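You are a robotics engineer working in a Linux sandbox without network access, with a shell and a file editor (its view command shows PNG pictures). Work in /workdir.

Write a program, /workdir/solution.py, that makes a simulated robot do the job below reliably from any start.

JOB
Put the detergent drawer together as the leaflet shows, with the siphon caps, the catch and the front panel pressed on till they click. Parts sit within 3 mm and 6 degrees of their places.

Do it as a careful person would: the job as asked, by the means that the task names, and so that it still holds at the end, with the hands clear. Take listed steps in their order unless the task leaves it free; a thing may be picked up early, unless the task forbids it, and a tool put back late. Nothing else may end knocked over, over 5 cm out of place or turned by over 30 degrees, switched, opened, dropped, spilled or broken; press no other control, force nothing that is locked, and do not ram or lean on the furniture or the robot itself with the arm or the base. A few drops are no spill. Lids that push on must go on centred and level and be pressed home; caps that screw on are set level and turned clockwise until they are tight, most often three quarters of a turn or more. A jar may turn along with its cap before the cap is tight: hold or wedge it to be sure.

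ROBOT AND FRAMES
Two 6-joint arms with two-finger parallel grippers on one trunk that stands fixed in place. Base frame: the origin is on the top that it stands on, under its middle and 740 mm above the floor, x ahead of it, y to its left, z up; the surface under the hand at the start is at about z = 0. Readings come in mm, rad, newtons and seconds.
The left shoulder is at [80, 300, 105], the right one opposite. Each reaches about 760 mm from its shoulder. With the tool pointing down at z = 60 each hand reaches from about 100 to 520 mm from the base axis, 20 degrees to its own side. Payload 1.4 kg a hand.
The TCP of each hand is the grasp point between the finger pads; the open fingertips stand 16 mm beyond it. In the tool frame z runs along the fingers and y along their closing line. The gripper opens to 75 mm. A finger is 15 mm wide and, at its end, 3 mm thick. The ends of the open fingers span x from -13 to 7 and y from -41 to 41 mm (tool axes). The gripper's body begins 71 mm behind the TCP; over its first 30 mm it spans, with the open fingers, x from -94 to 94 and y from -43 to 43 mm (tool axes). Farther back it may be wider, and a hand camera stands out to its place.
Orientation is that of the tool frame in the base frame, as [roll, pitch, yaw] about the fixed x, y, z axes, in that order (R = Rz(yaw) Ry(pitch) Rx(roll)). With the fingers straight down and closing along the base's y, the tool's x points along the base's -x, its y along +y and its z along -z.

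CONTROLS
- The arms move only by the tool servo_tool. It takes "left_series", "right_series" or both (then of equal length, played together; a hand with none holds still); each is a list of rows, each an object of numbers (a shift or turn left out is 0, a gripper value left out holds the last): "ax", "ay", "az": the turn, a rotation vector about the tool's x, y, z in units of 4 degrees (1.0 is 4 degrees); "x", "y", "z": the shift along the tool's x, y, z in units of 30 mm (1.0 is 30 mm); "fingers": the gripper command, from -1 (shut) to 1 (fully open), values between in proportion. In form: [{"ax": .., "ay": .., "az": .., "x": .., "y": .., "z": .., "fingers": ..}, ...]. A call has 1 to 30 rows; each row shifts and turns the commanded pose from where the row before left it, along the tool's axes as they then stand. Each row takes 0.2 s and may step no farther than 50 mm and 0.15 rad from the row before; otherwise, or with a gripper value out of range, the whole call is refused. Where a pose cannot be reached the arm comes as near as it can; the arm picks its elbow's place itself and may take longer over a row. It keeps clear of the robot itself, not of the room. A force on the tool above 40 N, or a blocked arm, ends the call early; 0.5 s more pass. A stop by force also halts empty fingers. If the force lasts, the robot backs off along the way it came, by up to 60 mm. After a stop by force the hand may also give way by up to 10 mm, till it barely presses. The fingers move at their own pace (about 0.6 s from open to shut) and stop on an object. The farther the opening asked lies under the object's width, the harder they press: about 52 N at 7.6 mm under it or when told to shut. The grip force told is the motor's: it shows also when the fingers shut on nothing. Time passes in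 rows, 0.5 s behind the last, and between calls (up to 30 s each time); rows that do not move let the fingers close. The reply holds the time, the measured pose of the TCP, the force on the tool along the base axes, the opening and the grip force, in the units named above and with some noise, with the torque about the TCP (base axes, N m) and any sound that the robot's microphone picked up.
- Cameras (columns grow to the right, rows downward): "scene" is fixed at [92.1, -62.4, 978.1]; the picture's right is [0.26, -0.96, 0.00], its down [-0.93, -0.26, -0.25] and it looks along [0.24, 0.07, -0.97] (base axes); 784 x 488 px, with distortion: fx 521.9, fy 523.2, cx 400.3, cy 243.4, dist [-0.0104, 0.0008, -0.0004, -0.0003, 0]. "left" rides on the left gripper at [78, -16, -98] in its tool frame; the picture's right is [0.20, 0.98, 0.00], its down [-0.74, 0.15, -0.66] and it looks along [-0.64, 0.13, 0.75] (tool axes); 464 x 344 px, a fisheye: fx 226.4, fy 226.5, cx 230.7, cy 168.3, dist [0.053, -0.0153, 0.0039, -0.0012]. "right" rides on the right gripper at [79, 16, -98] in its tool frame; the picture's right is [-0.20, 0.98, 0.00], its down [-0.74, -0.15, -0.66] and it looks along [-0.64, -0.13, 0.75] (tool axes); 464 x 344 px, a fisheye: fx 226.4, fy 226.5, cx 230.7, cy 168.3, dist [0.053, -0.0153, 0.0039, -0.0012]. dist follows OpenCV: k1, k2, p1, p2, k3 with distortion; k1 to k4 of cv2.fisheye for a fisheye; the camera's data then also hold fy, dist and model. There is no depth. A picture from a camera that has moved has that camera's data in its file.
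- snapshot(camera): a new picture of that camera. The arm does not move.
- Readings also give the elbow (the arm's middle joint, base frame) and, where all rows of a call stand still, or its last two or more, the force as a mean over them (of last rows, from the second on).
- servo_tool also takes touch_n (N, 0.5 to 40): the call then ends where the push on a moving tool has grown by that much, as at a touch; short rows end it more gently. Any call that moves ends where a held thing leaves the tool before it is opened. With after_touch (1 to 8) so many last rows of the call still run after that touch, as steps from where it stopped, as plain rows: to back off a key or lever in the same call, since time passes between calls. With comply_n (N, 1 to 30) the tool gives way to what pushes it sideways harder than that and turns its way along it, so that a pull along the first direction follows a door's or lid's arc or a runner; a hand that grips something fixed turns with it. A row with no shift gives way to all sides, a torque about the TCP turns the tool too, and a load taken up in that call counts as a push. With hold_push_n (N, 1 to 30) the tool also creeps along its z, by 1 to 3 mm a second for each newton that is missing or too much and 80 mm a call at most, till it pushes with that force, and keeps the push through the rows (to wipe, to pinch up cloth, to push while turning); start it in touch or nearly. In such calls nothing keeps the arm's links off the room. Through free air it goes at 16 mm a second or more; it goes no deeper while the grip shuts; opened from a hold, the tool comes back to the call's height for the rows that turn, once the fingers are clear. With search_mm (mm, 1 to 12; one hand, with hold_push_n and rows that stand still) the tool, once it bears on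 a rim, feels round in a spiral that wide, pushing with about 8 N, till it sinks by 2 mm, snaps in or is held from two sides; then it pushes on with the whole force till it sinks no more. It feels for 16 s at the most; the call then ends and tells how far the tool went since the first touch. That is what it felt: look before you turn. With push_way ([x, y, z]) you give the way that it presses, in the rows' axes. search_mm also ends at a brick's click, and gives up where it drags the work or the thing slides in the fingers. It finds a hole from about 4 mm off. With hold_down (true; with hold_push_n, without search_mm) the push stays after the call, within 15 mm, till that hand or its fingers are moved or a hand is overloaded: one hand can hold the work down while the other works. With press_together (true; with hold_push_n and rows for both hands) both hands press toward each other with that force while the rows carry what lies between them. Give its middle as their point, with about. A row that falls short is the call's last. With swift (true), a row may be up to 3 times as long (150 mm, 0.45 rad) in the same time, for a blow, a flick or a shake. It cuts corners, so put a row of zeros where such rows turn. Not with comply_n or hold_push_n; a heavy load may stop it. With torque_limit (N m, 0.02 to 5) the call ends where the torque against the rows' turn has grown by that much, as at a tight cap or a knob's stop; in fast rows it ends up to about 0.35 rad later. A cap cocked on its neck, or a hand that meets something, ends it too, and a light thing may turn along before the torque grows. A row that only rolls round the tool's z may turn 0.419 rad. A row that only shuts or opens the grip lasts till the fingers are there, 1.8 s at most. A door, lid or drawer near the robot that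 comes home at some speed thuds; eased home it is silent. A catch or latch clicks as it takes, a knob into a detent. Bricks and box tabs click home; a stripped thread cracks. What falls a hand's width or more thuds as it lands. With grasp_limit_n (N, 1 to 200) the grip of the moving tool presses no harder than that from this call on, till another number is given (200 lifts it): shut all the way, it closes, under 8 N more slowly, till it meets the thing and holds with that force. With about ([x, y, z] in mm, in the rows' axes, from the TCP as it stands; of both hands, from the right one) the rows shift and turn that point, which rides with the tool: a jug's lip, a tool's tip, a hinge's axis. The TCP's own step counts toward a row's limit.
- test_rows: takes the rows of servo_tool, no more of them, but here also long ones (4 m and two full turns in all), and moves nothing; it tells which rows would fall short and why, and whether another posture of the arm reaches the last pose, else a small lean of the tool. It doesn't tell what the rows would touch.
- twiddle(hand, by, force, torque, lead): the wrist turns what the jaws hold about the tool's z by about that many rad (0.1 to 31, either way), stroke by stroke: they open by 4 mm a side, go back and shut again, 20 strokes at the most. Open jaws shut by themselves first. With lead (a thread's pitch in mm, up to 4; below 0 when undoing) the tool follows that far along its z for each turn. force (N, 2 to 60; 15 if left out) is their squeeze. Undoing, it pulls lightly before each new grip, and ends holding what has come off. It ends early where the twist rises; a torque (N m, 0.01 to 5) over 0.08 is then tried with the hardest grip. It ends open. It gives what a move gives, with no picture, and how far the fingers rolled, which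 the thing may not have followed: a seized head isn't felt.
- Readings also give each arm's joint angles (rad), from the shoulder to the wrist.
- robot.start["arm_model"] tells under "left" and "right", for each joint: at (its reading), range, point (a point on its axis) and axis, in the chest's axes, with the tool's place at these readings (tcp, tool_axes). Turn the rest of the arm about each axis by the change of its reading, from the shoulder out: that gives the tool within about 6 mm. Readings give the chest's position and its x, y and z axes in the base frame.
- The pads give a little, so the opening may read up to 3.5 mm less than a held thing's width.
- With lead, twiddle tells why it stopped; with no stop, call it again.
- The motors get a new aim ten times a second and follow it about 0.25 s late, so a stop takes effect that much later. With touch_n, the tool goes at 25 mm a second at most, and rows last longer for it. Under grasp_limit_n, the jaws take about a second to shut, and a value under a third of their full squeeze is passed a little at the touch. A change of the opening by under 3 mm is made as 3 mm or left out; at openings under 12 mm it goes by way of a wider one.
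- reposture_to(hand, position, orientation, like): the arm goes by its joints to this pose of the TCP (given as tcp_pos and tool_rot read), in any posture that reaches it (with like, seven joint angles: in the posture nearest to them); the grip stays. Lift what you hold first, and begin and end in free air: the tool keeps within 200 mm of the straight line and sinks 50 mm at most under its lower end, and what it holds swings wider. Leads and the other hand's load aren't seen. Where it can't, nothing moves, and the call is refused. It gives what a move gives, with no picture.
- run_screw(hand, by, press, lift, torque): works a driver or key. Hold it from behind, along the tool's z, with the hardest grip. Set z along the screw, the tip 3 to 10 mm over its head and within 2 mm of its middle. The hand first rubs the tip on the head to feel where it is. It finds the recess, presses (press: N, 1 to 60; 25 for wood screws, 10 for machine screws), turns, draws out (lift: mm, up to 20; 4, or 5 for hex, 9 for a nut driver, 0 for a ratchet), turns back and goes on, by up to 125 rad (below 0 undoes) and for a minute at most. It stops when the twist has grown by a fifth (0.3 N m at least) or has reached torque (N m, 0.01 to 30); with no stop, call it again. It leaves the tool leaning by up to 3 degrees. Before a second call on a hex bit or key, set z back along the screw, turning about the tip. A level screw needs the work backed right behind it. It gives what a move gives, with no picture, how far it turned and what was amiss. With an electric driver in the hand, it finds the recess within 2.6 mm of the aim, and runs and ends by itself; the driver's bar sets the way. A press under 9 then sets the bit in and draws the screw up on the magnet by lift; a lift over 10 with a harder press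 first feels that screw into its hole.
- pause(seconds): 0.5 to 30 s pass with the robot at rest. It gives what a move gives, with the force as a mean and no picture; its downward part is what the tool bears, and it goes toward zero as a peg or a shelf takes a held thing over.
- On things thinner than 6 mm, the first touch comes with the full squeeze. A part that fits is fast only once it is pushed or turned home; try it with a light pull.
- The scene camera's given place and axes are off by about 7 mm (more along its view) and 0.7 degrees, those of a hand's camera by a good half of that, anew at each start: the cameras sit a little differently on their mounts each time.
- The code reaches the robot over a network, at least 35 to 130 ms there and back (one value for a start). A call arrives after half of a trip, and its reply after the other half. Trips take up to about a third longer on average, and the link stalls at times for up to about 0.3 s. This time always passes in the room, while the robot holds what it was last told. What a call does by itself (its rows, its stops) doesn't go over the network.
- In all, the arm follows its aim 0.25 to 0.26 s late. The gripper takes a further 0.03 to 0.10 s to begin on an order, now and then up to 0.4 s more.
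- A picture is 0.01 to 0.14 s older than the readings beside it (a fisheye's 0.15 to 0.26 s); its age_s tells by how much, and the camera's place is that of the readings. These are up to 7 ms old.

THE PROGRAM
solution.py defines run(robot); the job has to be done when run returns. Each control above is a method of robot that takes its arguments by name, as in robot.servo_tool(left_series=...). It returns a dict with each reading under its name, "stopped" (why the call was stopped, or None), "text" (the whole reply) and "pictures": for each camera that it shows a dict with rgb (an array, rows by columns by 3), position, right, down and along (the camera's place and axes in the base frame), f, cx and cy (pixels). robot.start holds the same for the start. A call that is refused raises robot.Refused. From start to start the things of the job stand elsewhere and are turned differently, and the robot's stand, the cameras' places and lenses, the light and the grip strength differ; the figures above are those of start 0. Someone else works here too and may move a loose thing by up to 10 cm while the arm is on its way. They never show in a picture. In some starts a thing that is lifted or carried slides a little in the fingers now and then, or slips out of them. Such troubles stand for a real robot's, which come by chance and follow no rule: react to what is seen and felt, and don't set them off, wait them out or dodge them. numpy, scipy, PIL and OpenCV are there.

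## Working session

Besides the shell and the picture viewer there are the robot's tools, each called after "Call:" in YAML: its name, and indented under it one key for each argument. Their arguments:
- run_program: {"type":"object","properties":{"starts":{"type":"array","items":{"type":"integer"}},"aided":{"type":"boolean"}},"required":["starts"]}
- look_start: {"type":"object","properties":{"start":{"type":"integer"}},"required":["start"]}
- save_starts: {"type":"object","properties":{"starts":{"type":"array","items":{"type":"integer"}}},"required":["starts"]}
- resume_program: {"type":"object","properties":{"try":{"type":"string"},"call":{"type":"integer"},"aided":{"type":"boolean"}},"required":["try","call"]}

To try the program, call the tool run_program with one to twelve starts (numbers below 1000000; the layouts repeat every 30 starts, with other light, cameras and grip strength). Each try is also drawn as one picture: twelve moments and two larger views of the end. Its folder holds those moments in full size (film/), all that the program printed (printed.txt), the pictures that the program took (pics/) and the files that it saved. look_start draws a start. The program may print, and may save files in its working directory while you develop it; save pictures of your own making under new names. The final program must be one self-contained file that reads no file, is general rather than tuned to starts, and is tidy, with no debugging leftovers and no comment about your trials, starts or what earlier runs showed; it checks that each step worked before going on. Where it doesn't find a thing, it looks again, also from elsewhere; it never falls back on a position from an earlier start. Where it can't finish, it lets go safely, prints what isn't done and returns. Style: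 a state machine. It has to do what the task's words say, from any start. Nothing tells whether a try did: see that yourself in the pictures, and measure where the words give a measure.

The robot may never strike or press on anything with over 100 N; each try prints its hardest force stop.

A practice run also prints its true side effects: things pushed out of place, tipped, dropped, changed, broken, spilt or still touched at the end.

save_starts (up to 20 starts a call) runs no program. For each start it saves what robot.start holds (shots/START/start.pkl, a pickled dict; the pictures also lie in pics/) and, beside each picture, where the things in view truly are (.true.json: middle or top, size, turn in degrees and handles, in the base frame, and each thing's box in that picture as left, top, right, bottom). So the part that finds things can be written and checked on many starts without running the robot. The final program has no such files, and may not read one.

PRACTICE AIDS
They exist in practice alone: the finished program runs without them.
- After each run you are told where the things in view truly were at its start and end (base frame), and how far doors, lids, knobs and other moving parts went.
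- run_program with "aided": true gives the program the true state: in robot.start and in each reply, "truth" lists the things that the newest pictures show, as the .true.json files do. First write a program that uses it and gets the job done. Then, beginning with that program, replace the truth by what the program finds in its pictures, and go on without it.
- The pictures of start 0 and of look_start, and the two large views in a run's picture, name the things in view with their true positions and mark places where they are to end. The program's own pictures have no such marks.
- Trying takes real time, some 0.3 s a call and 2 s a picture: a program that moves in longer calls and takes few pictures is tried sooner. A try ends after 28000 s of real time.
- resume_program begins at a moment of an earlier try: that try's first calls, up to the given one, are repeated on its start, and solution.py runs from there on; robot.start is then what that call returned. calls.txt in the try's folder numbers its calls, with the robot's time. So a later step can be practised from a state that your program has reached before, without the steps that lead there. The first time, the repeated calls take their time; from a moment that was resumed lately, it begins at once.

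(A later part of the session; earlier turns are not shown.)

```bash
cd /workdir; cat src/f_belief.py
```

```text
# ---------------------------------------------------------------- what is where

STATES = 132
DRIFT = 0.005  # rad by which a joint's reading is off, beyond its steady error
LINKS = [Shape([drum(0, 36, length, 36)], 50) for length in (UPPER_ARM, 252, WRIST)]


class Belief:
    """One Kalman filter over the arms' reading errors and the poses of the cameras and the things."""

    def __init__(self):
        self.cov = np.zeros((STATES, STATES))
        self.members, self.used = [], 0

    def join(self, member, count):
        self.members.append(member)
        self.used += count
        return slice(self.used - count, self.used)

    def transform(self, rows, slopes):
        """Replaces some states by sums of all."""
        self.cov[rows] = slopes @ self.cov
        self.cov[:, rows] = self.cov @ slopes.T

    def update(self, slopes, information, pull):
        """Takes in a measurement of slopes @ state, given as its information and information times residual."""
        gain = self.cov @ slopes.T @ np.linalg.inv(np.eye(len(slopes)) + information @ slopes @ self.cov @ slopes.T)
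        step = gain @ pull
        self.cov -= gain @ information @ slopes @ self.cov
        self.cov = (self.cov + self.cov.T) / 2
        for member in self.members:
            member.correct(step[member.rows])


class Frame:
    """An uncertain pose within another frame."""

    def __init__(self, belief, parent, place, cov):
        self.belief, self.rows = belief, belief.join(self, 6)
        self.put(parent, place, cov)

    def put(self, parent, place, cov):
        self.parent, self.pose = parent, place
        self.belief.cov[self.rows] = self.belief.cov[:, self.rows] = 0
        self.loosen(cov)

    def move_to(self, parent):
        """Hands the frame over to another parent, where it is."""
        self.pose, slopes = self.within(parent) if parent else (self.world(), self.motion())
        self.parent = parent
        self.belief.transform(self.rows, slopes)

    def loosen(self, cov):
        self.belief.cov[self.rows, self.rows] += cov

    def correct(self, step):
        self.pose = self.pose @ nudge(step)

    def world(self):
        return self.parent.world() @ self.pose if self.parent else self.pose

    def motion(self):
        """How the frame moves, in its own axes, with the filter's states."""
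        slopes = adjoint(inv(self.pose)) @ self.parent.motion() if self.parent else np.zeros((6, STATES))
        slopes[:, self.rows] += np.eye(6)
        return slopes

    def within(self, other):
        """The pose in another frame, and how that moves with the states."""
        T = inv(other.world()) @ self.world()
        return T, self.motion() - adjoint(inv(T)) @ other.motion()


class Arm(Drive):
    """An arm whose true joint angles are its readings plus a steady and a drifting error."""

    def __init__(self, robot, hand, belief):
        self.belief, self.rows = belief, belief.join(self, 12)
        self.errors, self.shunned = np.zeros(12), []
        belief.cov[self.rows, self.rows] = np.diag(np.r_[[0.03] * 6, [DRIFT] * 6] ** 2)
        self.tool = Frame(belief, self, np.eye(4), spread(1.5, 0.4))
        self.camera = Frame(belief, self.tool, drawn_mount(hand), spread(4, 0.4))
        super().__init__(robot, hand)

    def take(self, reply):
        before = self.q
        super().take(reply)
        kept = np.exp(-np.linalg.norm(self.q - before) / 1.5 - 0.03)
        rows = slice(self.rows.start + 6, self.rows.stop)
        self.errors[6:] *= kept
        self.belief.cov[rows] *= kept
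        self.belief.cov[:, rows] *= kept
        self.belief.cov[rows, rows] += np.eye(6) * DRIFT ** 2 * (1 - kept ** 2)

    def correct(self, step):
        self.errors += step

    def error(self):
        return self.errors[:6] + self.errors[6:]

    def world(self):
        return forward(self.hand, self.q + self.error())

    def motion(self):
        slopes = np.zeros((6, STATES))
        slopes[:, self.rows] = np.tile(jacobian(self.hand, self.q + self.error()), 2)
        return slopes

    def joints_for(self, T):
        """The readings at which the tool truly has these poses."""
        return inverse(self.hand, T @ inv(self.tool.pose)) - self.error()

    def tool_at(self, q):
        return forward(self.hand, q + self.error()) @ self.tool.pose

    def run_up(self, T):
        """Joint steps over which the tool comes down to this pose, each long enough to take up the gears' slack."""
        q = self.joints_for(T)
        for height in (8, 12, 16, 20):
            down = (self.joints_for(shifted(T, -4 * EZ)) - q) * height / 4
            steps = np.where(down < 0, -1, 1) * np.maximum(np.abs(down), RUN_UP)
            if self.tool_at(q - steps)[2, 3] > T[2, 3] + 6:
                break
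        return steps

    def screens(self, margin):
        """The arm's shapes, with their poses and margins, as they hide things from a camera."""
        places = chain(self.hand, self.q + self.error())[1]
        links = [pose(Rotation.align_vectors([unit(b - a)], [EZ])[0].as_matrix(), a) for a, b in zip(places, places[1:])]
        return [(gripper(round(self.width)), self.tool.world(), margin)] + [(s, T, 4) for s, T in zip(LINKS, links)]


class Thing(Frame):
    """A part, or something else on the table. Its parent is what it stands in or is held by."""

    def __init__(self, belief, name, kind):
        super().__init__(belief, None, np.eye(4), 0)
        self.name, self.kind = name, kind
        self.known = self.fitted = self.handled = self.oriented = False
        self.score = self.look = 0

    def middle(self):
        return apply(self.world(), self.kind.shape.middle)

    def perched(self):
        return apply(self.world(), self.kind.surface)[:, 2].min() > 3

    def lay(self, place, mm, degrees, perched=False):
        """Takes it to rest at this pose."""
        self.put(None, place, on_table(place, self.kind, mm, degrees, perched))
        self.known, self.oriented = True, self.kind is not CATCH

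    def turn_over(self, S):
        """Describes it anew after a turn that leaves it the same."""
        slopes = np.zeros((6, STATES))
        slopes[:, self.rows] = adjoint(inv(S))
        self.pose = self.pose @ S
        self.belief.transform(self.rows, slopes)

    def rides_on(self, other):
        return self.parent is other or isinstance(self.parent, Thing) and self.parent.rides_on(other)

    def held(self):
        return self.parent is not None and not isinstance(self.parent, Thing)

    def slide(self, mm, degrees):
        """Covariance of a slide: in the fingers, in its seat or on the table."""
        if self.held():
            A = adjoint(inv(self.pose) @ pose(None, PAD))
            return A @ spread(mm * np.array([1, 0.1, 1]), degrees * np.array([0.3, 1, 0.3])) @ A.T
        return spread(mm, degrees) if self.parent else on_table(self.world(), self.kind, mm, degrees)

    def unsettle(self, mm, degrees):
        self.loosen(self.slide(mm, degrees))

    def pinch(self, arm, grasp):
        """Takes it into the fingers, which centre it and turn it to their faces."""
        self.move_to(arm.tool)
        point, normal = apply(grasp, PAD), self.pose[:3, :3] @ grasp[:3, 1]
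        squared = pose(Rotation.align_vectors([EY], [normal])[0].as_matrix() @ self.pose[:3, :3])
        self.pose = shifted(squared, apply(self.pose, point) * [1, 0, 1] - apply(squared, point))
        A = adjoint(inv(self.pose) @ pose(None, PAD))
        slopes = np.zeros((6, STATES))
        slopes[:, self.rows] = A @ np.diag([1, 0, 1, 0, 1, 0]) @ np.linalg.inv(A)
        self.belief.transform(self.rows, slopes)
        self.loosen(A @ spread([0.7, 0.4, 0.7], [1, 1.5, 1]) @ A.T)
        self.handled, self.fitted, arm.clicked = True, False, False


def on_table(T, kind, mm, degrees, perched=False):
    """Covariance of a pose that may slide and turn on the table; perched on something, it may also rise and tilt."""
    A = adjoint(inv(T) @ pose(None, apply(T, kind.shape.middle)))
    rise, tilt = (8, 450 / kind.shape.radius) if perched else (0.2, 0.1)
    return A @ spread([mm, mm, rise], [tilt, tilt, degrees]) @ A.T


def apart(kind, a, b):
    """How far the corners of a thing lie apart at two poses, at its best turn."""
    return min(np.linalg.norm(apply(a @ S, kind.surface) - apply(b, kind.surface), axis=1).max() for S in kind.turns)


def nearest_rest(kind, T, rests):
    """Of some ways to rest on the table, the one nearest to a pose."""
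    return max(rests, key=lambda rest: max(rest[2, :3] @ (T @ S)[2, :3] for S in kind.turns))


def nearest_turn(kind, T, wanted):
    """The turn that leaves a thing the same and brings its pose nearest to the wanted one."""
    return max(kind.turns, key=lambda S: np.trace((T @ S)[:3, :3].T @ wanted[:3, :3]))


def levelled(kind, T, rest):
    """The pose on the table nearest to this one in which a thing rests like that."""
    rest = max((rest @ S for S in kind.turns), key=lambda turned: turned[2, :3] @ T[2, :3])
    M = T[:3, :3] @ rest[:3, :3].T
    flat = pose(turn(np.arctan2(M[1, 0] - M[0, 1], M[0, 0] + M[1, 1]) * EZ)) @ rest
    return shifted(flat, (apply(T, kind.shape.middle) - apply(flat, kind.shape.middle)) * [1, 1, 0])


def misjudgement(shape, T):
    """Covariance of the errors that all edges share when a camera has a shape at this pose."""
    ray = shape.middle - inv(T)[:3, 3]
    mm = 0.001 * np.linalg.norm(ray) * (1 + shape.rounding.max() / 2)
    depth = np.r_[0.001 * ray * np.linalg.norm(ray) / shape.radius, 0, 0, 0]
    A = adjoint(pose(None, shape.middle))
    return A @ (spread(mm, mm / shape.levers / DEG) + np.outer(depth, depth)) @ A.T


def passing(kind):
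    """The share of its edges that a thing has to match."""
    return 0.45 if kind in (DRAWER, STAND) else 0.5


class World:
    """The things on the table, found and followed in the cameras' pictures."""

    def __init__(self, robot):
        self.robot, self.belief = robot, Belief()
        self.arms = [Arm(robot, hand, self.belief) for hand in HANDS]
        self.arms[0].other, self.arms[1].other = self.arms[::-1]
        self.guise = Frame(self.belief, None, np.eye(4), 0)
        self.overhead = Frame(self.belief, None, View(robot.start["pictures"]["scene"]).told, spread(8, 0.7))
        kinds = {"drawer": DRAWER, "leaflet": LEAFLET, "panel": PANEL, "softener cup": SOFTENER, "bleach cup": BLEACH,
                 "basket": BASKET, "catch": CATCH, "stand": STAND, "gate": GATE, "first cap": CAP, "second cap": CAP}
        self.things = {name: Thing(self.belief, name, kind) for name, kind in kinds.items()}
        self.drawer, self.stand, self.gate = (self.things[name] for name in ("drawer", "stand", "gate"))
        self.gate.put(self.stand, SLOT, spread([3, 1, 0.3], [3, 0.3, 1]))
        self.gate.oriented = True
        self.looks = 0
        for arm in self.arms:
            self.view = View(robot.start["pictures"][arm.hand])
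            self.see_fingers(arm)

    def known(self, but=None):
        return [t for t in self.things.values() if t.known and t is not but]

    def pinch(self, thing, arm, grasp):
        """Gives a thing to an arm. Its camera will always misjudge it in the same way: that is the thing's guise."""
        thing.pinch(arm, grasp)
        self.guise.put(thing, np.eye(4), misjudgement(thing.kind.shape, thing.within(arm.camera)[0]))

    def load(self, arm):
        """Points on what an arm holds, in the tool's frame."""
        return next((apply(t.pose, t.kind.surface) for t in self.things.values() if t.parent is arm.tool), None)

    def look(self, arm=None, only=None):
        """Takes a picture and brings the belief up to date, on all things or only on the drawer and these."""
        name = arm.hand if arm else "scene"
        self.view = View(self.robot.snapshot(camera=name)["pictures"][name])
        self.camera = arm.camera if arm else self.overhead
        self.looks += 1
        things = [t for t in self.things.values() if t is not self.drawer and (only is None or t in only)]
        eye = self.camera.world()[:3, 3]
        order = sorted(things, key=lambda t: np.linalg.norm(t.middle() - eye) / t.kind.shape.radius * (1 + 9 * (t.kind is LEAFLET)))
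        if not self.drawer.known:
            self.seek(self.drawer)
        elif not self.follow(self.drawer):
            self.trail(self.drawer)
        missed = [t for t in order if t.known and not self.follow(t)]
        for thing in things:
            lost = not thing.known or thing in missed and not self.follow(thing)
            if lost and thing.parent in (None, self.stand) and self.steady():
                self.seek(thing)

    def seen(self, thing):
        return thing.known and thing.look == self.looks

    def steady(self):
        """Whether the camera's pose beside the drawer is known well."""
        slopes = self.camera.within(self.drawer)[1][3:]
        return self.drawer.known and np.trace(slopes @ self.belief.cov @ slopes.T) < (2.5 * DEG) ** 2

    def screens(self, thing, place):
        """All that may hide a thing at this pose: shapes, their poses and margins."""
        shapes = [s for arm in self.arms for s in arm.screens(0.3 if thing.parent is arm.tool else 1.5)]
        for other in self.things.values():
            if other.rides_on(thing):
                shapes.append((other.kind.shape, place @ inv(thing.world()) @ other.world(), 0.3))
            elif other.known and other is not thing:
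                shapes.append((other.kind.shape, other.world(), 0.3 if thing.rides_on(other) else 0.8))
        return shapes

    def sight(self, thing, T, cov):
        camera = self.camera.world()
        up = unit([0, -0.88, 0.47]) if thing.kind is LEAFLET else (camera @ T)[2, :3] * (thing.kind is not PANEL or not thing.held())
        screens = [(shape, inv(camera) @ place, margin) for shape, place, margin in self.screens(thing, camera @ T)]
        return Sighting(self.view, thing.kind.shape, thing.kind.colour, T, cov, up, screens)

    def fuse(self, sighting, frame, camera, shape, suspect):
        """Takes a sighting into the filter. If it is far off, the suspect has slid; without one it is left out."""
        T, slopes = frame.within(camera)
        damping = np.linalg.inv(np.eye(6) + sighting.information @ misjudgement(shape, T) * (0.2 if frame is self.guise else 1))
        information = damping @ sighting.information
        pull = damping @ (sighting.pull + sighting.information @ offset(inv(T) @ sighting.pose))
        if shape is CAP.shape:
            information[5] = information[:, 5] = pull[5] = 0
        expected = information + information @ slopes @ self.belief.cov @ slopes.T @ information
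        self.surprise = pull @ np.linalg.solve(expected + 1e-6 * np.diag(np.diag(expected)) + 1e-9 * np.eye(6), pull)
        if self.surprise > 30 and suspect:
            move = offset(inv(T) @ sighting.pose)
            degrees = np.linalg.norm(move[3:]) / DEG * (suspect.kind.shape is shape)
            suspect.unsettle(max(np.linalg.norm(move[:3]), 3), max(degrees, 100 / suspect.kind.shape.radius))
        elif self.surprise > 60:
            return False
        self.belief.update(slopes, information, pull)
        return True

    def see_fingers(self, arm):
        T, slopes = arm.tool.within(arm.camera)
        shape = finger_ends(OPEN + 1.3)
        sighting = Sighting(self.view, shape, DARK, T, slopes @ self.belief.cov @ slopes.T + spread(0.3, 0.01), -EZ)
        if sighting.score > 0.4:
            self.fuse(sighting, arm.tool, arm.camera, shape, None)

    def follow(self, thing):
        """Fits a thing near where it is thought to be; false if the picture should show it there but doesn't."""
        own = thing.held() and thing.parent is self.camera.parent
        frame, shape = self.guise if own else thing, thing.kind.shape
        T, slopes = frame.within(self.camera)
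        distance = np.linalg.norm(apply(T, shape.middle))
        if self.seen(thing) or shape.radius / distance * self.view.focal[0] < 7:
            return True
        cov = slopes @ self.belief.cov @ slopes.T
        if thing is not self.drawer and not thing.held() and not self.steady():
            return True
        sighting = self.sight(thing, T, cov * 1.5 + spread(0.2, 0.2))
        if sighting.length < 40 or sighting.seen < 0.2:
            return True
        if thing is self.drawer:
            doubtful, slide, better = 0.8, thing.slide(10, 3), sighting.score + 0.08
        else:
            doubtful = 0 if thing.fitted or not (thing.parent or thing.handled) else 0.42 if own else 0.7
            slide, better = thing.slide(max(shape.radius / 12, 4), 6), max(sighting.score + 0.12, 0.58)
        if sighting.score < doubtful:
            wider = self.sight(thing, T, cov * 1.5 + spread(0.2, 0.2) + slide)
            sighting = wider if wider.score > better else sighting
        thing.score = sighting.score
        if thing.fitted:
            suspect = self.drawer if sighting.score > 0.7 else None
        else:
            suspect = thing if sighting.score > 0.58 or not thing.handled else None
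        needed = 0.7 if own and thing.kind is PANEL else passing(thing.kind)
        if sighting.score > needed and self.fuse(sighting, frame, self.camera, shape, suspect):
            thing.look = self.looks
        return self.seen(thing) or sighting.seen < (0.3 if thing is self.drawer else 0.4)

    def trail(self, thing):
        """Looks for a thing by its edges alone, farther and farther round the place where it was."""
        T, slopes = thing.within(self.camera)
        cov = slopes @ self.belief.cov @ slopes.T + on_table(thing.world(), thing.kind, 10, 3)
        best = None
        for shift in sorted(grid(range(-100, 101, 25), range(-100, 101, 25), [0]), key=np.linalg.norm)[1:61]:
            sighting = self.sight(thing, T @ pose(None, shift), cov)
            if sighting.seen > 0.25 and sighting.score > (best.score if best else max(0.55, thing.score + 0.2)):
                best = sighting
                if best.score > 0.7:
                    break
        if best:
            thing.lay(levelled(thing.kind, self.camera.world() @ best.pose, thing.kind.rests[0]), 60, 20)
            self.fuse(best, thing, self.camera, thing.kind.shape, thing)
            thing.score, thing.look = best.score, self.looks

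    def uncovered(self, thing):
        """The pixels in which a thing may be sought: not the robot's, the leaflet's, or those of its like."""
        view, camera = self.view, self.camera.world()
        uv = np.stack(np.meshgrid(*[np.arange(1.5, n, 4) for n in view.light.shape[::-1]]), -1)
        rays = view.rays(uv).reshape(-1, 3) @ camera[:3, :3].T
        ends = camera[:3, 3] + rays * (camera[2, 3] / np.maximum(-rays[:, 2], 0.05))[:, None]
        free = np.ones(len(ends), bool)
        covers = [s for arm in self.arms for s in arm.screens(3)]
        covers += [(t.kind.shape.hull, t.world(), 8 if t.kind is LEAFLET else 3) for t in self.known(thing)
                   if (t.kind.colour == thing.kind.colour or t.kind is LEAFLET) and not t.rides_on(thing)]
        for shape, T, margin in covers:
            free &= ~shape.hides(apply(inv(T), camera[:3, 3]), apply(inv(T), ends), margin)
        free = cv2.resize(free.reshape(uv.shape[:2]).astype(np.float32), view.light.shape[::-1]) > 0.5
        if thing.kind.colour in (BROWN, None):
            free &= cv2.dilate(view.share(BLUE), np.ones((3, 3), np.uint8)) < 0.5
        return (free * view.usable).astype(np.float32)

    def ground(self, uv, height):
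        """Where the rays through pixels meet a level."""
        camera = self.camera.world()
        rays = self.view.rays(uv) @ camera[:3, :3].T
        return camera[:3, 3] + rays * ((camera[2, 3] - height) / np.maximum(-rays[..., 2], 0.05))[..., None]

    def seeds(self, kind, share):
        """Places on the table where the picture has much of a colour."""
        if kind is LEAFLET:
            return grid(range(430, 680, 60), range(-420, 321, 60), [0])
        rows, columns = np.nonzero(cv2.erode((share > 0.5).astype(np.uint8), np.ones((3, 3), np.uint8)))
        places = self.ground(np.c_[columns, rows], kind.shape.middle[2]) * [1, 1, 0]
        front, side = (560, 560) if kind is DRAWER else (680, 760)
        places = places[(places[:, 0] > -20) & (places[:, 0] < front) & (np.abs(places[:, 1]) < side)]
        seeds = []
        while len(places) > 8 and len(seeds) < 12:
            near = np.linalg.norm(places[::len(places) // 100 + 1, None, :2] - places[:, :2], axis=2) < kind.shape.radius * 0.8
            seeds.append(places[near[near.sum(1).argmax()]].mean(0))
            places = places[np.linalg.norm(places - seeds[-1], axis=1) > kind.shape.radius * 0.8]
        return seeds

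    def perches(self, kind, seeds):
        """Places in, on and against the drawer and the stand that the camera could take for these on the table."""
        eye = self.camera.world()[:3, 3] - kind.shape.middle[2] * EZ
        levels = grid([self.drawer], (FLOOR, RIM / 2, RIM)) + grid([self.stand], (10, 21))
        places = [(under, seed + (eye - seed) * level / eye[2]) for seed in seeds for under, level in levels if under.known]
        return [p for under, p in places if under.kind.shape.hull.distance(apply(inv(under.world()), p)) < 15]

    def guesses(self, thing, share, free):
        """Poses at which a thing's silhouette suits the picture, the best first, each with the number of its rest."""
        kind, view, back = thing.kind, self.view, inv(self.camera.world())
        found, seeds, rests = [], self.seeds(kind, share * free), kind.rests[:kind.usual]
        if thing.handled and kind is not PANEL:
            seeds, rests = seeds + self.perches(kind, seeds), kind.rests
        for seed, (number, rest) in itertools.product(seeds, enumerate(rests)):
            upright = abs(rest[2, 2]) > 0.9
            period = 15 if kind is CAP and upright else 180 if upright and len(kind.turns) > 1 else 360
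            for yaw in (-97, -90, -83) if kind is LEAFLET else range(0, period, 15):
                T = pose(about(EZ, yaw), seed) @ rest
                middle = apply(T, kind.shape.middle)
                local = apply(back, middle)
                size = kind.shape.radius / np.linalg.norm(local) * view.focal[0]
                if 7 < size < 260 and local[2] > 0.3 * np.linalg.norm(local):
                    score, shift = contrast(view, kind, back @ T, share, free, int(min(size * 0.6, 14 if kind is LEAFLET else 40)))
                    if score > 0.3:
                        found.append((score, shifted(T, self.ground(view.project(local) + shift, middle[2]) - middle), number))
        best = []
        for score, T, number in sorted(found, key=lambda f: -f[0])[:60 + 100 * thing.handled]:
            same = (n == number and apart(kind, T, other) < min(0.6 * kind.shape.radius, 18 + 100 * (kind.colour is None))
                    for _, other, n in best)
            if len(best) < 8 + 8 * thing.handled and (not best or score > 0.7 * best[0][0]) and not any(same):
                best.append((score, T, number))
        return best

    def seek(self, thing):
        """Looks for a thing anywhere in the picture."""
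        kind, camera = thing.kind, self.camera
        if thing.parent is self.stand and not thing.handled:
            thing.known = self.stand.known
            return thing.known and self.follow(thing)
        if kind is CAP and not (self.gate.known or self.gate.handled):
            return
        share, free = self.view.share(kind.colour), self.uncovered(thing)
        results = []
        for score, T, number in self.guesses(thing, share, free):
            guess, perched = inv(camera.world()) @ T, T[2, 3] > kind.rests[number][2, 3] + 1
            slopes = adjoint(inv(guess)) @ camera.motion()
            loose = on_table(T, kind, 20, 4) if kind is LEAFLET else on_table(T, kind, 2 + 0.05 * kind.shape.radius, 6, perched)
            sighting = self.sight(thing, guess, loose + slopes @ self.belief.cov @ slopes.T * (0.05 if self.steady() else 0.5))
            score = contrast(self.view, kind, sighting.pose, share, free, 0)[0]
            if sighting.score > passing(kind) and sighting.seen > 0.5 and score > (0.3 if kind in (DRAWER, LEAFLET) else 0.55):
                results.append((sighting.score + score - 0.12 * (number >= kind.usual) - 0.06 * perched, number, perched, sighting))
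                if kind is DRAWER and sighting.score > 0.7:
                    break
        if results:
            _, number, perched, sighting = max(results, key=lambda r: r[0])
            before, T = thing.world(), camera.world() @ sighting.pose
            thing.lay(T if perched else levelled(kind, T, kind.rests[number]), 60, 20, perched)
            self.fuse(sighting, thing, camera, kind.shape, thing)
            thing.turn_over(nearest_turn(kind, thing.world(), before))
            thing.score, thing.look = sighting.score, self.looks
        elif thing.known and kind is not LEAFLET:
            thing.known = contrast(self.view, kind, thing.within(camera)[0], share, free, 3)[0] > 0.25
```

```bash
cd /workdir; cat src/h_job.py
```

```text
# ---------------------------------------------------------------- the job

class Step:
    """A part, what it goes into, its place there, how high above that it first may bump, and over what way it may."""

    def __init__(self, part, host, home, entry, clicks=False, throat=0):
        self.part, self.host, self.home, self.clicks = part, host, pose(None, home), clicks
        self.entry, self.inside = entry, entry - throat


STEPS = [Step("panel", "drawer", (0, -120.8, 0), RIM, True),
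         Step("catch", "drawer", (36.45, 92.2, 34), RIM - 34, True),
         Step("gate", "drawer", (-29.5, 65.3, FLOOR), RIM - FLOOR),
         Step("basket", "drawer", (-29.5, -76.5, FLOOR), RIM - FLOOR),
         Step("bleach cup", "drawer", (36.5, 26.7, FLOOR), RIM - FLOOR),
         Step("softener cup", "drawer", (36.5, -61.5, FLOOR), RIM - FLOOR),
         Step("first cap", "bleach cup", (0, 0, 4.5), 41.5, True, 13.5),
         Step("second cap", "softener cup", (0, 0, 4.5), 41.5, True, 13.5)]

OVER_OWN_SIDE = np.array([-0.70, -0.25, 1.95, 1.2, 0.7, 1.8])
OVER_MIDDLE = np.array([0.63, 0, 1.4, 1.3, 1.32, 1.45])
ASIDE = PARKED - 0.6 * np.eye(6)[0]
HOVER = 4.0
SPARE = 14.0  # mm that a loose part may slide down its seat alone where the hand can't go all the way
PRESS_IN_GRIP, PRESS_WITH_TIPS, PRESS_LIGHTLY = 26, 35, 12  # N
MOST_PLANS, MOST_TAPS, MOST_PUSHES, MOST_HALTS = 14, 12, 2, 30

# The way of the panel's lower hook: outward, backward and upward from its place, the panel's tilt and its swing. It comes
# down beside the drawer's plate, nudges that from the front, slips in behind it, and takes the drawer along till both fit.
HOOKING = [(12, -4, RIM + HOVER, 8, 0), (12, -4, 33, 8, 0), (12, 2, 33, 8, 0), (1.5, 5, 33, 8, 0), (-7, 9, 33, 8, 2),
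           (-9.5, 11, 35, 0, 2.8), (-9.5, 11, 22, 0, 2.8)]


class Job:
    """The state machine: each state is a method that returns the next one."""

    def __init__(self, robot):
        self.world, self.rng = World(robot), np.random.default_rng(0)
        self.steps, self.undone = list(STEPS), []
        self.step = self.part = self.host = self.arm = self.helper = self.halted = self.interrupted = self.berth = None
        self.plans = self.taps = self.pushes = self.halts = 0

    def run(self):
        state = self.survey
        while state and self.halts < MOST_HALTS + 10:
            try:
                state = state()
            except Exception as trouble:
                print("halted:", trouble)
                self.halted = trouble.arm if isinstance(trouble, Halted) else self.arm or self.world.arms[0]
                self.interrupted, self.halts = state, self.halts + 1
                state = self.recover if self.halts < MOST_HALTS else self.abandon
        for name in self.undone + [step.part for step in self.steps]:
            print("not done:", name)

    # -- moves that the states share

    def travel(self, arm, goal, width=None):
        """Takes an arm to a posture, over all that is in the way; false if there is no way."""
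        if not arm.aim_known:
            arm.reset_aim()
        path = route(Room(self.world), arm, goal, OPEN if self.world.load(arm) is None else round(arm.width), self.rng)
        if path is not None:
            arm.follow(path, width, 6)
        return path is not None

    def park(self, arm):
        """Takes an arm out of the way; true if it has moved."""
        return np.abs(arm.q - ASIDE).max() > 0.1 and self.travel(arm, ASIDE, 0)

    def go_over(self, tool, width):
        """Takes the working hand high above a tool pose; false if there is no way."""
        arm, held = self.arm, self.part.held()
        self.park(arm.other)
        return self.travel(arm, ladder(Room(self.world), arm, tool, width)[-1], None if held else width)

    def descend(self, tool, width):
        """Comes down briskly from high above a tool pose."""
        above = ladder(Room(self.world), self.arm, tool, width)
        self.arm.follow(above[::-2] + above[:1], None if self.part.held() else width, 1)

    def rise(self, arm):
        arm.follow(ladder(Room(self.world), arm, arm.tool.world(), round(arm.width))[1:])

    def shun(self, tool, weight=3):
        """Makes later plans keep away from the posture for a tool pose."""
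        self.arm.shunned.append((self.arm.joints_for(tool), weight))

    def view(self, arms, points, distances=(200, 300), judge=lambda rays: rays[:, 2]):
        """Brings the camera of one of these arms to see the points; returns that arm, or None."""
        room = Room(self.world)
        views = [(cost, q, arm) for arm in arms for cost, q in viewpoints(room, arm, points, distances, self.rng, judge)]
        viewer = next((arm for _, q, arm in sorted(views, key=lambda view: view[0]) if self.travel(arm, q, 0)), None)
        if viewer is None and len(arms) > 1 and any([self.park(arm) for arm in arms]):
            return self.view(arms, points, distances, judge)
        return viewer

    def around(self, point):
        return [t for t in self.world.things.values() if t is self.part or np.linalg.norm((t.middle() - point)[:2]) < 150 + t.kind.shape.radius]

    def come_down(self, goal, height, watched, tolerance, helper=None):
        """Brings the tool to this height over its goal, looking and correcting; false if the goal moves or is missed."""
        arm, first = self.arm, goal()
        run_up = arm.run_up(shifted(first, height * EZ))
        for extra in (2.5 * (arm.gain > 0.7), 0, 0, 0):
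            arm.approach(arm.joints_for(shifted(goal(), (height + extra) * EZ)), run_up)
            for camera in (arm, helper) if helper else (arm,):
                self.world.look(camera, watched)
            if not self.part.known or np.linalg.norm(goal()[:3, 3] - first[:3, 3]) > 12 or self.part.held() and not self.holds():
                return False
            if self.beside(goal()) < tolerance:
                return True
        return self.beside(goal()) < 3

    def beside(self, goal):
        """How far the fingertips, or the foot of what they hold, are from being straight over their goal."""
        corners = self.part.kind.shape.hull.corners
        points = apply(self.part.pose, corners[corners[:, 2] < 1]) if self.part.held() else tip_points(20)[::8]
        return np.linalg.norm((apply(self.arm.tool.world(), points) - apply(goal, points))[:, :2], axis=1).max()

    def glide(self, start, end, pace):
        """Moves the tool along the line between two poses, by so many mm a row."""
        move = offset(inv(start) @ end)
        shares = np.linspace(0, 1, int(np.linalg.norm(move * [1, 1, 1, 120, 120, 120]) / pace) + 2)[1:]
        self.arm.glide(self.arm.joints_for(np.array([start @ nudge(move * share) for share in shares])))

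    def sink(self, goal, height, pace):
        """Lowers the tool to this height over its goal; returns the height that it gets to."""
        self.glide(shifted(goal, self.height_over(goal) * EZ), shifted(goal, height * EZ), pace)
        return self.height_over(goal)

    def height_over(self, goal):
        return apply(self.arm.tool.world(), PAD)[2] - apply(goal, PAD)[2]

    def bear_down(self, point, most):
        """Pushes straight down with this point of the tool, harder and harder up to so many newtons, until it clicks."""
        arm = self.arm
        rest, tool = arm.aim, arm.tool.world()
        per_newton = arm.bending(point, -tool[2, :3]) + 0.1 * (arm.joints_for(shifted(tool, -EZ)) - arm.q)
        force = 0
        while force < most and not arm.clicked:
            force, before = min(max(force + 4.5, 8), most), force
            arm.play([rest + f * per_newton for f in ((before + force) / 2, force)])
        arm.play([rest + f * per_newton for f in np.linspace(force, 0, 4)[1:]])

    def opening(self, tool):
        """The widest useful opening that fits at a tool pose, or None."""
        room, q, place = Room(self.world, self.part), self.arm.joints_for(tool), self.part.world()
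        gaps = {width: room.near_gap(self.arm, q, width) for width in np.minimum(self.width + np.array([20, 14, 10, 7]), OPEN)
                if width < self.width + 8 or not catches(self.part.kind, inv(place) @ tool, width, place[2, :3], 1.5)}
        return next((width for width, gap in gaps.items() if gap > min(max(gaps.values()) - 0.1, 0) and gap > -2), None)

    def holds(self):
        return self.arm.width > max(self.width - 5.5, 0.8)

    def place(self):
        """Where the part is to be left."""
        return self.host.world() @ self.seat if self.final else self.leave.place

    def tool_at_part(self):
        return self.part.world() @ self.grasp

    def tool_at_place(self):
        return self.place() @ inv(self.part.pose)

    def tool_hooking(self, outward, backward, upward, tilt, swing):
        """The tool's pose for a point on the way of the panel's lower hook."""
        hook = pose(None, (72 * self.side, 0, 0))
        moved = pose(about(EZ, -swing * self.side) @ about(EY, tilt * self.side), (outward * self.side, backward, upward))
        return self.place() @ hook @ moved @ inv(hook) @ inv(self.part.pose)

    def room_at(self, tool):
        """Above zero if the arm can have this tool pose with what it holds."""
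        arm, q = self.arm, self.arm.joints_for(tool)
        return min(100 * leeway(q), Room(self.world).near_gap(arm, q, round(arm.width)) + 3, own_gap(arm.hand, q) + 3)

    def can_leave(self):
        """Whether the arm can leave the part at its place. On the table, the planned tool pose serves if need be."""
        if not self.final and self.room_at(self.tool_at_place()) <= 0:
            place = self.leave.place @ self.leave.grasp @ self.part.pose
            self.leave.place = shifted(place, max(-apply(place, self.part.kind.surface)[:, 2].min(), 0) * EZ)
            self.leave.grasp = inv(self.part.pose)
        return self.room_at(shifted(self.tool_at_place(), self.spare * self.final * EZ)) > 0

    def misfit(self):
        """How far the part is beside and above its seat, and by how many degrees it is turned."""
        error = offset(inv(self.host.world() @ self.seat) @ self.part.world())
        return np.linalg.norm(error[:2]), error[2], np.linalg.norm(error[3:5] if self.part.kind is CAP else error[3:]) / DEG

    def drop_into_seat(self):
        """Takes the part to be in its seat, anywhere between its last height and the bottom."""
        half = max(self.misfit()[1], 0) / 2 * (not self.arm.clicked)
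        self.part.put(self.host, shifted(self.seat, half * EZ), spread([1.5, 1.5, 1.5 + half], 2))
        self.part.look = 0

    # -- the states

    def survey(self):
        """Looks over the table from both hands and from above."""
        world = self.world
        for arm in world.arms:
            arm.follow([raised(arm.q, arm.q[1] + 0.25), OVER_OWN_SIDE], 0)
        for camera in (None, *world.arms):
            world.look(camera)
        for arm in world.arms:
            arm.follow([OVER_MIDDLE])
            world.look(arm)
            arm.follow([ASIDE])
        world.look()
        return self.search

    def search(self):
        """Looks from elsewhere for what is missing."""
        world = self.world
        wanted = [self.part] if self.part else list(world.things.values())
        spots = np.array(grid((420, 160), (-150, 150, -450, 450), [20])) + self.rng.normal(size=(8, 3)) * [30, 30, 0]
        if self.part:
            spots = np.vstack([self.part.middle() * [1, 1, 0] + 20 * EZ] * 2 + [spots])
            spots = spots[np.argsort(np.linalg.norm(spots - spots[0], axis=1))][:6]
            for arm in world.arms:
                self.park(arm)
            world.look()
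        for spot in spots:
            if all(thing.known for thing in wanted):
                break
            world.look(self.view(world.arms, spot[None], (280, 380)))
        return self.plan if self.part else self.next_step

    def next_step(self):
        if not self.steps:
            return self.finish
        self.step, self.plans = self.steps[0], 0
        self.part, self.host = self.world.things[self.step.part], self.world.things[self.step.host]
        for arm in self.world.arms:
            arm.shunned = []
        return self.plan if self.host.known and (self.host.fitted or self.host is self.world.drawer) else self.give_up

    def give_up(self):
        self.undone.append(self.steps.pop(0).part)
        return self.next_step

    def plan(self):
        """Chooses the arm and the grip, and whether the part has to be set down for a new grip."""
        part = self.part
        if part.known and not part.oriented:
            return self.find_ribs
        self.plans += 1 if part.known else 3
        if self.plans > MOST_PLANS:
            return self.give_up
        if not part.known:
            return self.search
        for self.spare in (0,) if self.step.clicks else (0, SPARE):
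            home = shifted(self.step.home, self.spare * EZ)
            plan = plan_move(self.world, part, self.host.world() @ home, self.host.kind.shape.high[2] - home[2, 3] + 12, self.rng)
            if plan:
                break
        else:
            return self.inspect if part.parent or self.plans % 2 else self.sweep
        self.take, self.leave, self.final = plan
        self.arm, self.grasp, self.width = self.take.arm, self.take.grasp, self.take.width
        self.seat, self.helper = shifted(inv(self.host.world()) @ self.leave.place, -self.spare * EZ), None
        self.taps = self.pushes = 0
        part.turn_over(inv(part.world()) @ self.take.place)
        return self.reach

    def inspect(self):
        """Has a closer look at the part and at what stands round it."""
        self.world.look(self.view(self.world.arms, apply(self.part.world(), self.part.kind.surface)))
        return self.plan

    def sweep(self):
        """Rakes a part that is too hemmed in for a grip out into the open."""
        world, part = self.world, self.part
        plan = plan_sweep(world, part, self.rng)
        if plan is None:
            return self.inspect
        self.arm, self.grasp, way = plan
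        goal = self.tool_at_part
        if self.go_over(goal(), 0):
            self.descend(shifted(goal(), (SWEEP_STROKE + 6) * EZ), 0)
            if self.come_down(goal, SWEEP_STROKE, [part], 2) and self.sink(goal(), 0, 5) < 5:
                self.glide(goal(), shifted(goal(), way), 4)
                part.lay(shifted(part.world(), SWEEP * unit(way)), 8, 15, part.perched())
                part.handled = True
            self.rise(self.arm)
        return self.inspect

    def find_ribs(self):
        """Finds out which end of the catch has the ribs."""
        world, part = self.world, self.part
        middle = pose(None, part.kind.shape.middle)
        ways = [middle @ pose(about(EX, angle)) @ inv(middle) for angle in (0, 90, 180, 270)]
        scores, rays_used = np.zeros(4), np.zeros((1, 3))
        for _ in range(4):
            T = part.world()
            lying, along = abs(T[2, 0]) > 0.9, T[:3, 1] if abs(T[2, 1]) < 0.7 else T[:3, 2]
            arm = self.view(world.arms, apply(T, part.kind.surface), (150, 240), lambda rays: (rays @ rays_used.T > 0.985).sum(1)
                            + (5 * rays[:, 2] if lying else 4 * np.abs(rays[:, 2] + 0.65) - 2 * np.abs(rays @ along)))
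            world.look(arm, [part])
            if not part.known:
                return self.plan
            if apart(part.kind, T, part.world()) > 12:
                scores[:] = 0
            if arm and world.seen(part):
                rays_used = np.vstack([rays_used, unit(part.middle() - arm.camera.world()[:3, 3])])
                scores = np.maximum(scores, [ribbing(world.view, part.within(arm.camera)[0] @ way) for way in ways])
            if scores.max() > max(0.8, 2 * np.sort(scores)[-2]):
                break
        else:
            scores += [0.8 * ((part.world() @ way)[2, 2] < -0.9) for way in ways]
        T, perched = part.world() @ ways[scores.argmax()], part.perched()
        if scores.argmax():
            part.lay(T if perched else levelled(part.kind, T, nearest_rest(part.kind, T, part.kind.rests)), 1.5, 2, perched)
        part.oriented = True
        return self.plan

    def reach(self):
        """Goes over the part and makes sure that it is still there."""
        world, part = self.world, self.part
        before = part.world()
        if not self.go_over(before @ self.grasp, OPEN):
            self.shun(before @ self.grasp)
            return self.plan
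        world.look(self.arm, self.around(part.middle()))
        if not world.seen(part):
            self.shun(before @ self.grasp, 0.7)
            return self.inspect
        return self.straddle if part.oriented and apart(part.kind, before, part.world()) < 12 else self.plan

    def straddle(self):
        """Comes down with a finger on either side of the part."""
        world, arm, part, goal = self.world, self.arm, self.part, self.tool_at_part
        width = self.opening(goal())
        if width is None:
            self.shun(goal())
            return self.plan
        self.descend(shifted(goal(), (self.take.stroke + 6) * EZ), width)
        for tolerance in (2.5, 2.5, 4):
            if not (self.come_down(goal, self.take.stroke - 2, [part], 1.6) and part.oriented):
                return self.back_off
            self.sink(goal(), 0.3, 5)
            world.look(arm, [part])
            if 1.2 < self.height_over(goal()) < 6:
                arm.creep(arm.joints_for(shifted(arm.tool.world(), -self.height_over(goal()) * EZ)))
            if abs(self.height_over(goal())) < tolerance and self.beside(goal()) < tolerance:
                return self.grip
            part.unsettle(1, 2)
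            self.sink(goal(), self.take.stroke, 8)
        self.shun(goal())
        return self.back_off

    def grip(self):
        """Shuts the fingers on the part and lifts it."""
        arm, width = self.arm, self.arm.width
        arm.fingers(max(self.width - 8, 0))
        if self.holds() and arm.width < self.width + 3:
            self.world.pinch(self.part, arm, self.grasp)
            self.rise(arm)
            return self.carry
        arm.fingers(width)
        self.shun(self.tool_at_part())
        self.part.unsettle(3, 5)
        return self.back_off

    def back_off(self):
        """Draws the empty hand up and looks at the part anew."""
        self.rise(self.arm)
        self.world.look(self.arm, [self.part])
        return self.plan

    def carry(self):
        """Takes the part over its place, and sees whether it can still be left there."""
        world, arm, part = self.world, self.arm, self.part
        world.look(arm, [part])
        if self.holds() and self.can_leave() and self.go_over(self.tool_at_place(), round(arm.width)):
            before = self.tool_at_place()
            part.unsettle(0.5, 1)
            world.look(arm, self.around(self.place()[:3, 3]))
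            if self.final and not world.seen(world.drawer) and not world.seen(self.host):
                world.look(None, [])
            free = self.final or Room(world).gap(apply(self.place(), part.kind.surface), 7) > -1
            if self.holds() and free and self.can_leave():
                if np.linalg.norm(self.tool_at_place()[:3, 3] - before[:3, 3]) > 15:
                    return self.carry
                return self.watch if self.final else self.set_down
        return self.put_away if self.holds() else self.lose

    def put_away(self):
        """Gives up the place that was planned for the part in the hand, and finds it one on the table."""
        self.shun(self.tool_at_place())
        self.plans, self.final = self.plans + 1, False
        stations = (plan_set_down(self.world, self.arm, self.part, grasp, self.width, self.rng) for grasp in (inv(self.part.pose), self.grasp))
        station = next(filter(None, stations), None)
        if station is None or self.plans > 2 * MOST_PLANS:
            return self.lower_here
        self.leave = station
        return self.carry

    def lower_here(self):
        """Lowers the part onto whatever is below it."""
        arm = self.arm
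        gap = Room(self.world).gap(apply(arm.tool.world(), np.vstack([self.world.load(arm), tip_points(OPEN)])), 2)
        self.sink(shifted(arm.tool.world(), -gap * EZ), 0, 5)
        return self.release

    def set_down(self):
        """Stands or lays the part on the table."""
        self.descend(shifted(self.tool_at_place(), 20 * EZ), round(self.arm.width))
        self.come_down(self.tool_at_place, 9, [self.part], 3)
        if not self.holds():
            return self.lose
        self.sink(self.tool_at_place(), -2, 2.5)
        return self.release

    def watch(self):
        """Comes down near the seat, and has the other hand's camera watch from the side."""
        world, arm, part = self.world, self.arm, self.part
        self.descend(shifted(self.tool_at_place(), (self.step.entry + 16) * EZ), round(arm.width))
        own = unit((part.middle() - arm.camera.world()[:3, 3]) * [1, 1, 0])
        points = apply(shifted(part.world(), -12 * EZ), part.kind.surface)
        self.helper = self.view([arm.other], points, (200, 330), lambda rays: 2 * (rays @ own) ** 2 + 2 * (rays[:, 2] + 0.6) ** 2)
        if self.helper:
            world.look(self.helper, [part, self.host])
        return self.hook if part.kind is PANEL else self.enter

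    def enter(self):
        """Lines the part up and tries its seat lightly; each time a little farther off the aim."""
        aside = about(EZ, 137.5 * self.taps)[:, 0] * 0.55 * np.sqrt(max(self.taps - 1, 0))

        def goal():
            return shifted(self.tool_at_place(), aside)

        if not self.come_down(goal, self.step.entry + HOVER, [self.part, self.host], 0.9, self.helper):
            return self.start_over
        if self.sink(goal(), self.step.inside - 8, 2.5) < self.step.inside - 2.2:
            return self.lower
        self.taps += 1
        self.world.drawer.unsettle(0.5, 0.3)
        self.part.unsettle(0.3, 0.7)
        return self.enter if self.taps < MOST_TAPS else self.start_over

    def hook(self):
        """Hooks the panel over one end of the drawer's plate, levels it over the other end, and draws the drawer back."""
        world, arm, drawer, rooms = self.world, self.arm, self.world.drawer, {}
        self.taps += 3
        self.berth = drawer.world() if self.berth is None else self.berth
        for self.side in (1, -1):
            low = self.tool_hooking(*HOOKING[1])
            corner = apply(low @ self.part.pose, grid([85 * self.side], (-20, 10), [0]))
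            rooms[self.side] = min(self.room_at(low), Room(world, drawer).gap(corner, 7), 10) + self.rng.random()
        self.side = max(rooms, key=rooms.get)
        self.glide(arm.tool.world(), shifted(self.tool_hooking(*HOOKING[0]), 10 * EZ), 8)
        if not self.come_down(lambda: self.tool_hooking(*HOOKING[0]), 0, [self.part], 1.5, self.helper):
            return self.start_over
        way = [self.tool_hooking(*point) for point in HOOKING]
        for start, end in zip(way, way[1:]):
            self.glide(start, end, 2.5)
            if self.height_over(way[1]) > 9:
                return self.start_over
        hooked = self.height_over(way[-1]) < 6
        if hooked:
            if self.room_at(self.berth @ inv(drawer.pose) @ self.tool_at_place()) > 0:
                drawer.pose = self.berth
            self.glide(way[-1], self.tool_hooking(0, 0, 18, 0, 0), 3)
        else:
            drawer.pose = drawer.pose @ nudge([-7 * self.side, 9, 0, 0, 0, 0])
        drawer.unsettle(4, 2)
        world.look(arm, [self.part])
        return self.lower if hooked else self.start_over

    def start_over(self):
        """Lifts the part clear of its seat for another try."""
        if not self.holds():
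            return self.lose
        self.taps += 1
        self.world.drawer.unsettle(2, 1)
        self.part.unsettle(1, 2)
        self.rise(self.arm)
        return self.carry if self.taps < MOST_TAPS else self.put_away

    def lower(self):
        """Slides the part down its seat."""
        tool = self.arm.tool.world()
        height = self.sink(shifted(tool, -self.height_over(self.tool_at_place()) * EZ), self.spare or -3, 3)
        if not self.holds() or height > self.spare + min(12, self.step.entry / 3):
            self.taps += 2
            return self.start_over
        return self.press if self.step.clicks else self.release

    def press(self):
        """Presses the part home, no harder than the grip holds."""
        self.bear_down(PAD, PRESS_IN_GRIP)
        return self.release

    def release(self):
        """Lets go and draws the hand up."""
        world, arm, part = self.world, self.arm, self.part
        arm.relax()
        if self.final:
            world.drawer.unsettle(1.5, 0.7)
            world.look(arm, [part])
            self.drop_into_seat()
        else:
            part.lay(levelled(part.kind, part.world(), nearest_rest(part.kind, part.world(), part.kind.rests)), 3, 4)
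        tool, place = arm.tool.world(), part.world()
        arm.fingers(self.opening(tool) or self.width + 8)
        if not self.final and catches(part.kind, inv(place) @ tool, arm.width, place[2, :3], 2):
            self.glide(tool, tool @ pose(None, -12 * EZ), 4)
        self.rise(arm)
        world.drawer.unsettle(0.5, 0.3)
        world.look(arm, [part])
        return self.check if self.final else self.plan

    def check(self):
        """Sees whether the part sits where it belongs; what has clicked does."""
        world, part, camera = self.world, self.part, self.helper
        if self.arm.clicked and self.step.clicks:
            return self.accept
        rays_used = np.zeros((1, 3))
        for _ in range(3):
            camera = camera or self.view(world.arms, apply(part.world(), part.kind.surface), (170, 280),
                                         lambda rays: (rays @ rays_used.T > 0.85).sum(1) + 3 * np.abs(rays[:, 2] + 0.6))
            world.look(camera, [part])
            rays_used, camera = np.vstack([rays_used, unit(part.middle() - world.camera.world()[:3, 3])]), None
            beside, above, turned = self.misfit()
            lined_up = part.look > 0 and beside < 3.5 and turned < 5.5
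            if lined_up and abs(above) < 2.5 and world.belief.cov[part.rows, part.rows][2, 2] < 1.2:
                break
        if not part.look:
            return self.lose
        if lined_up and (2.5 < above < 14 or self.step.clicks and above < 14) and self.pushes < MOST_PUSHES:
            return self.push
        if not lined_up or above > 2.5:
            return self.plan
        if self.step.clicks:
            print("no click was heard from the", part.name)
        return self.accept

    def push(self):
        """Pushes on the part's top with shut fingers."""
        world, part = self.world, self.part
        self.pushes += 1
        plan = plan_push(world, part)
        if plan is None:
            return self.check
        self.arm, self.grasp, tip = plan
        self.arm.clicked, self.helper, goal = False, None, self.tool_at_part
        if self.go_over(goal(), 0):
            self.descend(shifted(goal(), 16 * EZ), 0)
            if self.come_down(goal, 7, [part], 1.5):
                self.sink(goal(), -2, 2.5)
                self.bear_down(tip, PRESS_WITH_TIPS if self.step.clicks else PRESS_LIGHTLY)
                self.arm.relax()
                self.drop_into_seat()
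            self.rise(self.arm)
            world.drawer.unsettle(0.5, 0.3)
        return self.check

    def accept(self):
        """The step is done."""
        self.part.put(self.host, self.seat, spread([0.7, 0.7, 0.3], [0.4, 0.4, 1]))
        self.part.fitted = True
        self.steps.pop(0)
        return self.next_step

    def lose(self):
        """The part has left the fingers, or isn't where it was left."""
        part = self.part
        over_seat = part.held() and self.final and self.misfit()[0] < 5 and self.misfit()[1] < self.step.entry
        if over_seat:
            self.drop_into_seat()
        else:
            part.move_to(None)
            part.known = False
        self.rise(self.arm)
        return self.check if over_seat else self.search

    def recover(self):
        """After a halt: gets clear, with the part unless it is in place, and avoids that posture from now on."""
        arm, part = self.halted, self.part
        arm.shunned.append((arm.q, 3))
        if part and part.parent is arm.tool:
            placing = self.interrupted in (self.lower, self.press, self.release, self.set_down, self.lower_here)
            if self.holds() and placing and (arm.clicked or self.height_over(self.tool_at_place()) < 6):
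                return self.release
            self.taps += 2
            return self.start_over
        if arm.squeeze > 10 and arm.width > 1.5:
            arm.fingers(arm.width + 8)
        self.rise(arm)
        if not part or not self.steps:
            return self.search if self.steps else self.finish
        if part.held():
            return self.start_over
        return self.check if part.parent is self.host and self.interrupted not in (self.reach, self.straddle, self.grip) else self.inspect

    def abandon(self):
        """After too many halts: leaves the remaining steps, and has the part in the hand put away."""
        self.undone += [step.part for step in self.steps[1:]]
        del self.steps[1:]
        self.plans, self.taps, self.pushes = max(self.plans, MOST_PLANS), MOST_TAPS, MOST_PUSHES
        return self.recover

    def finish(self):
        for arm in self.world.arms:
            self.park(arm)


def run(robot):
    Job(robot).run()
```

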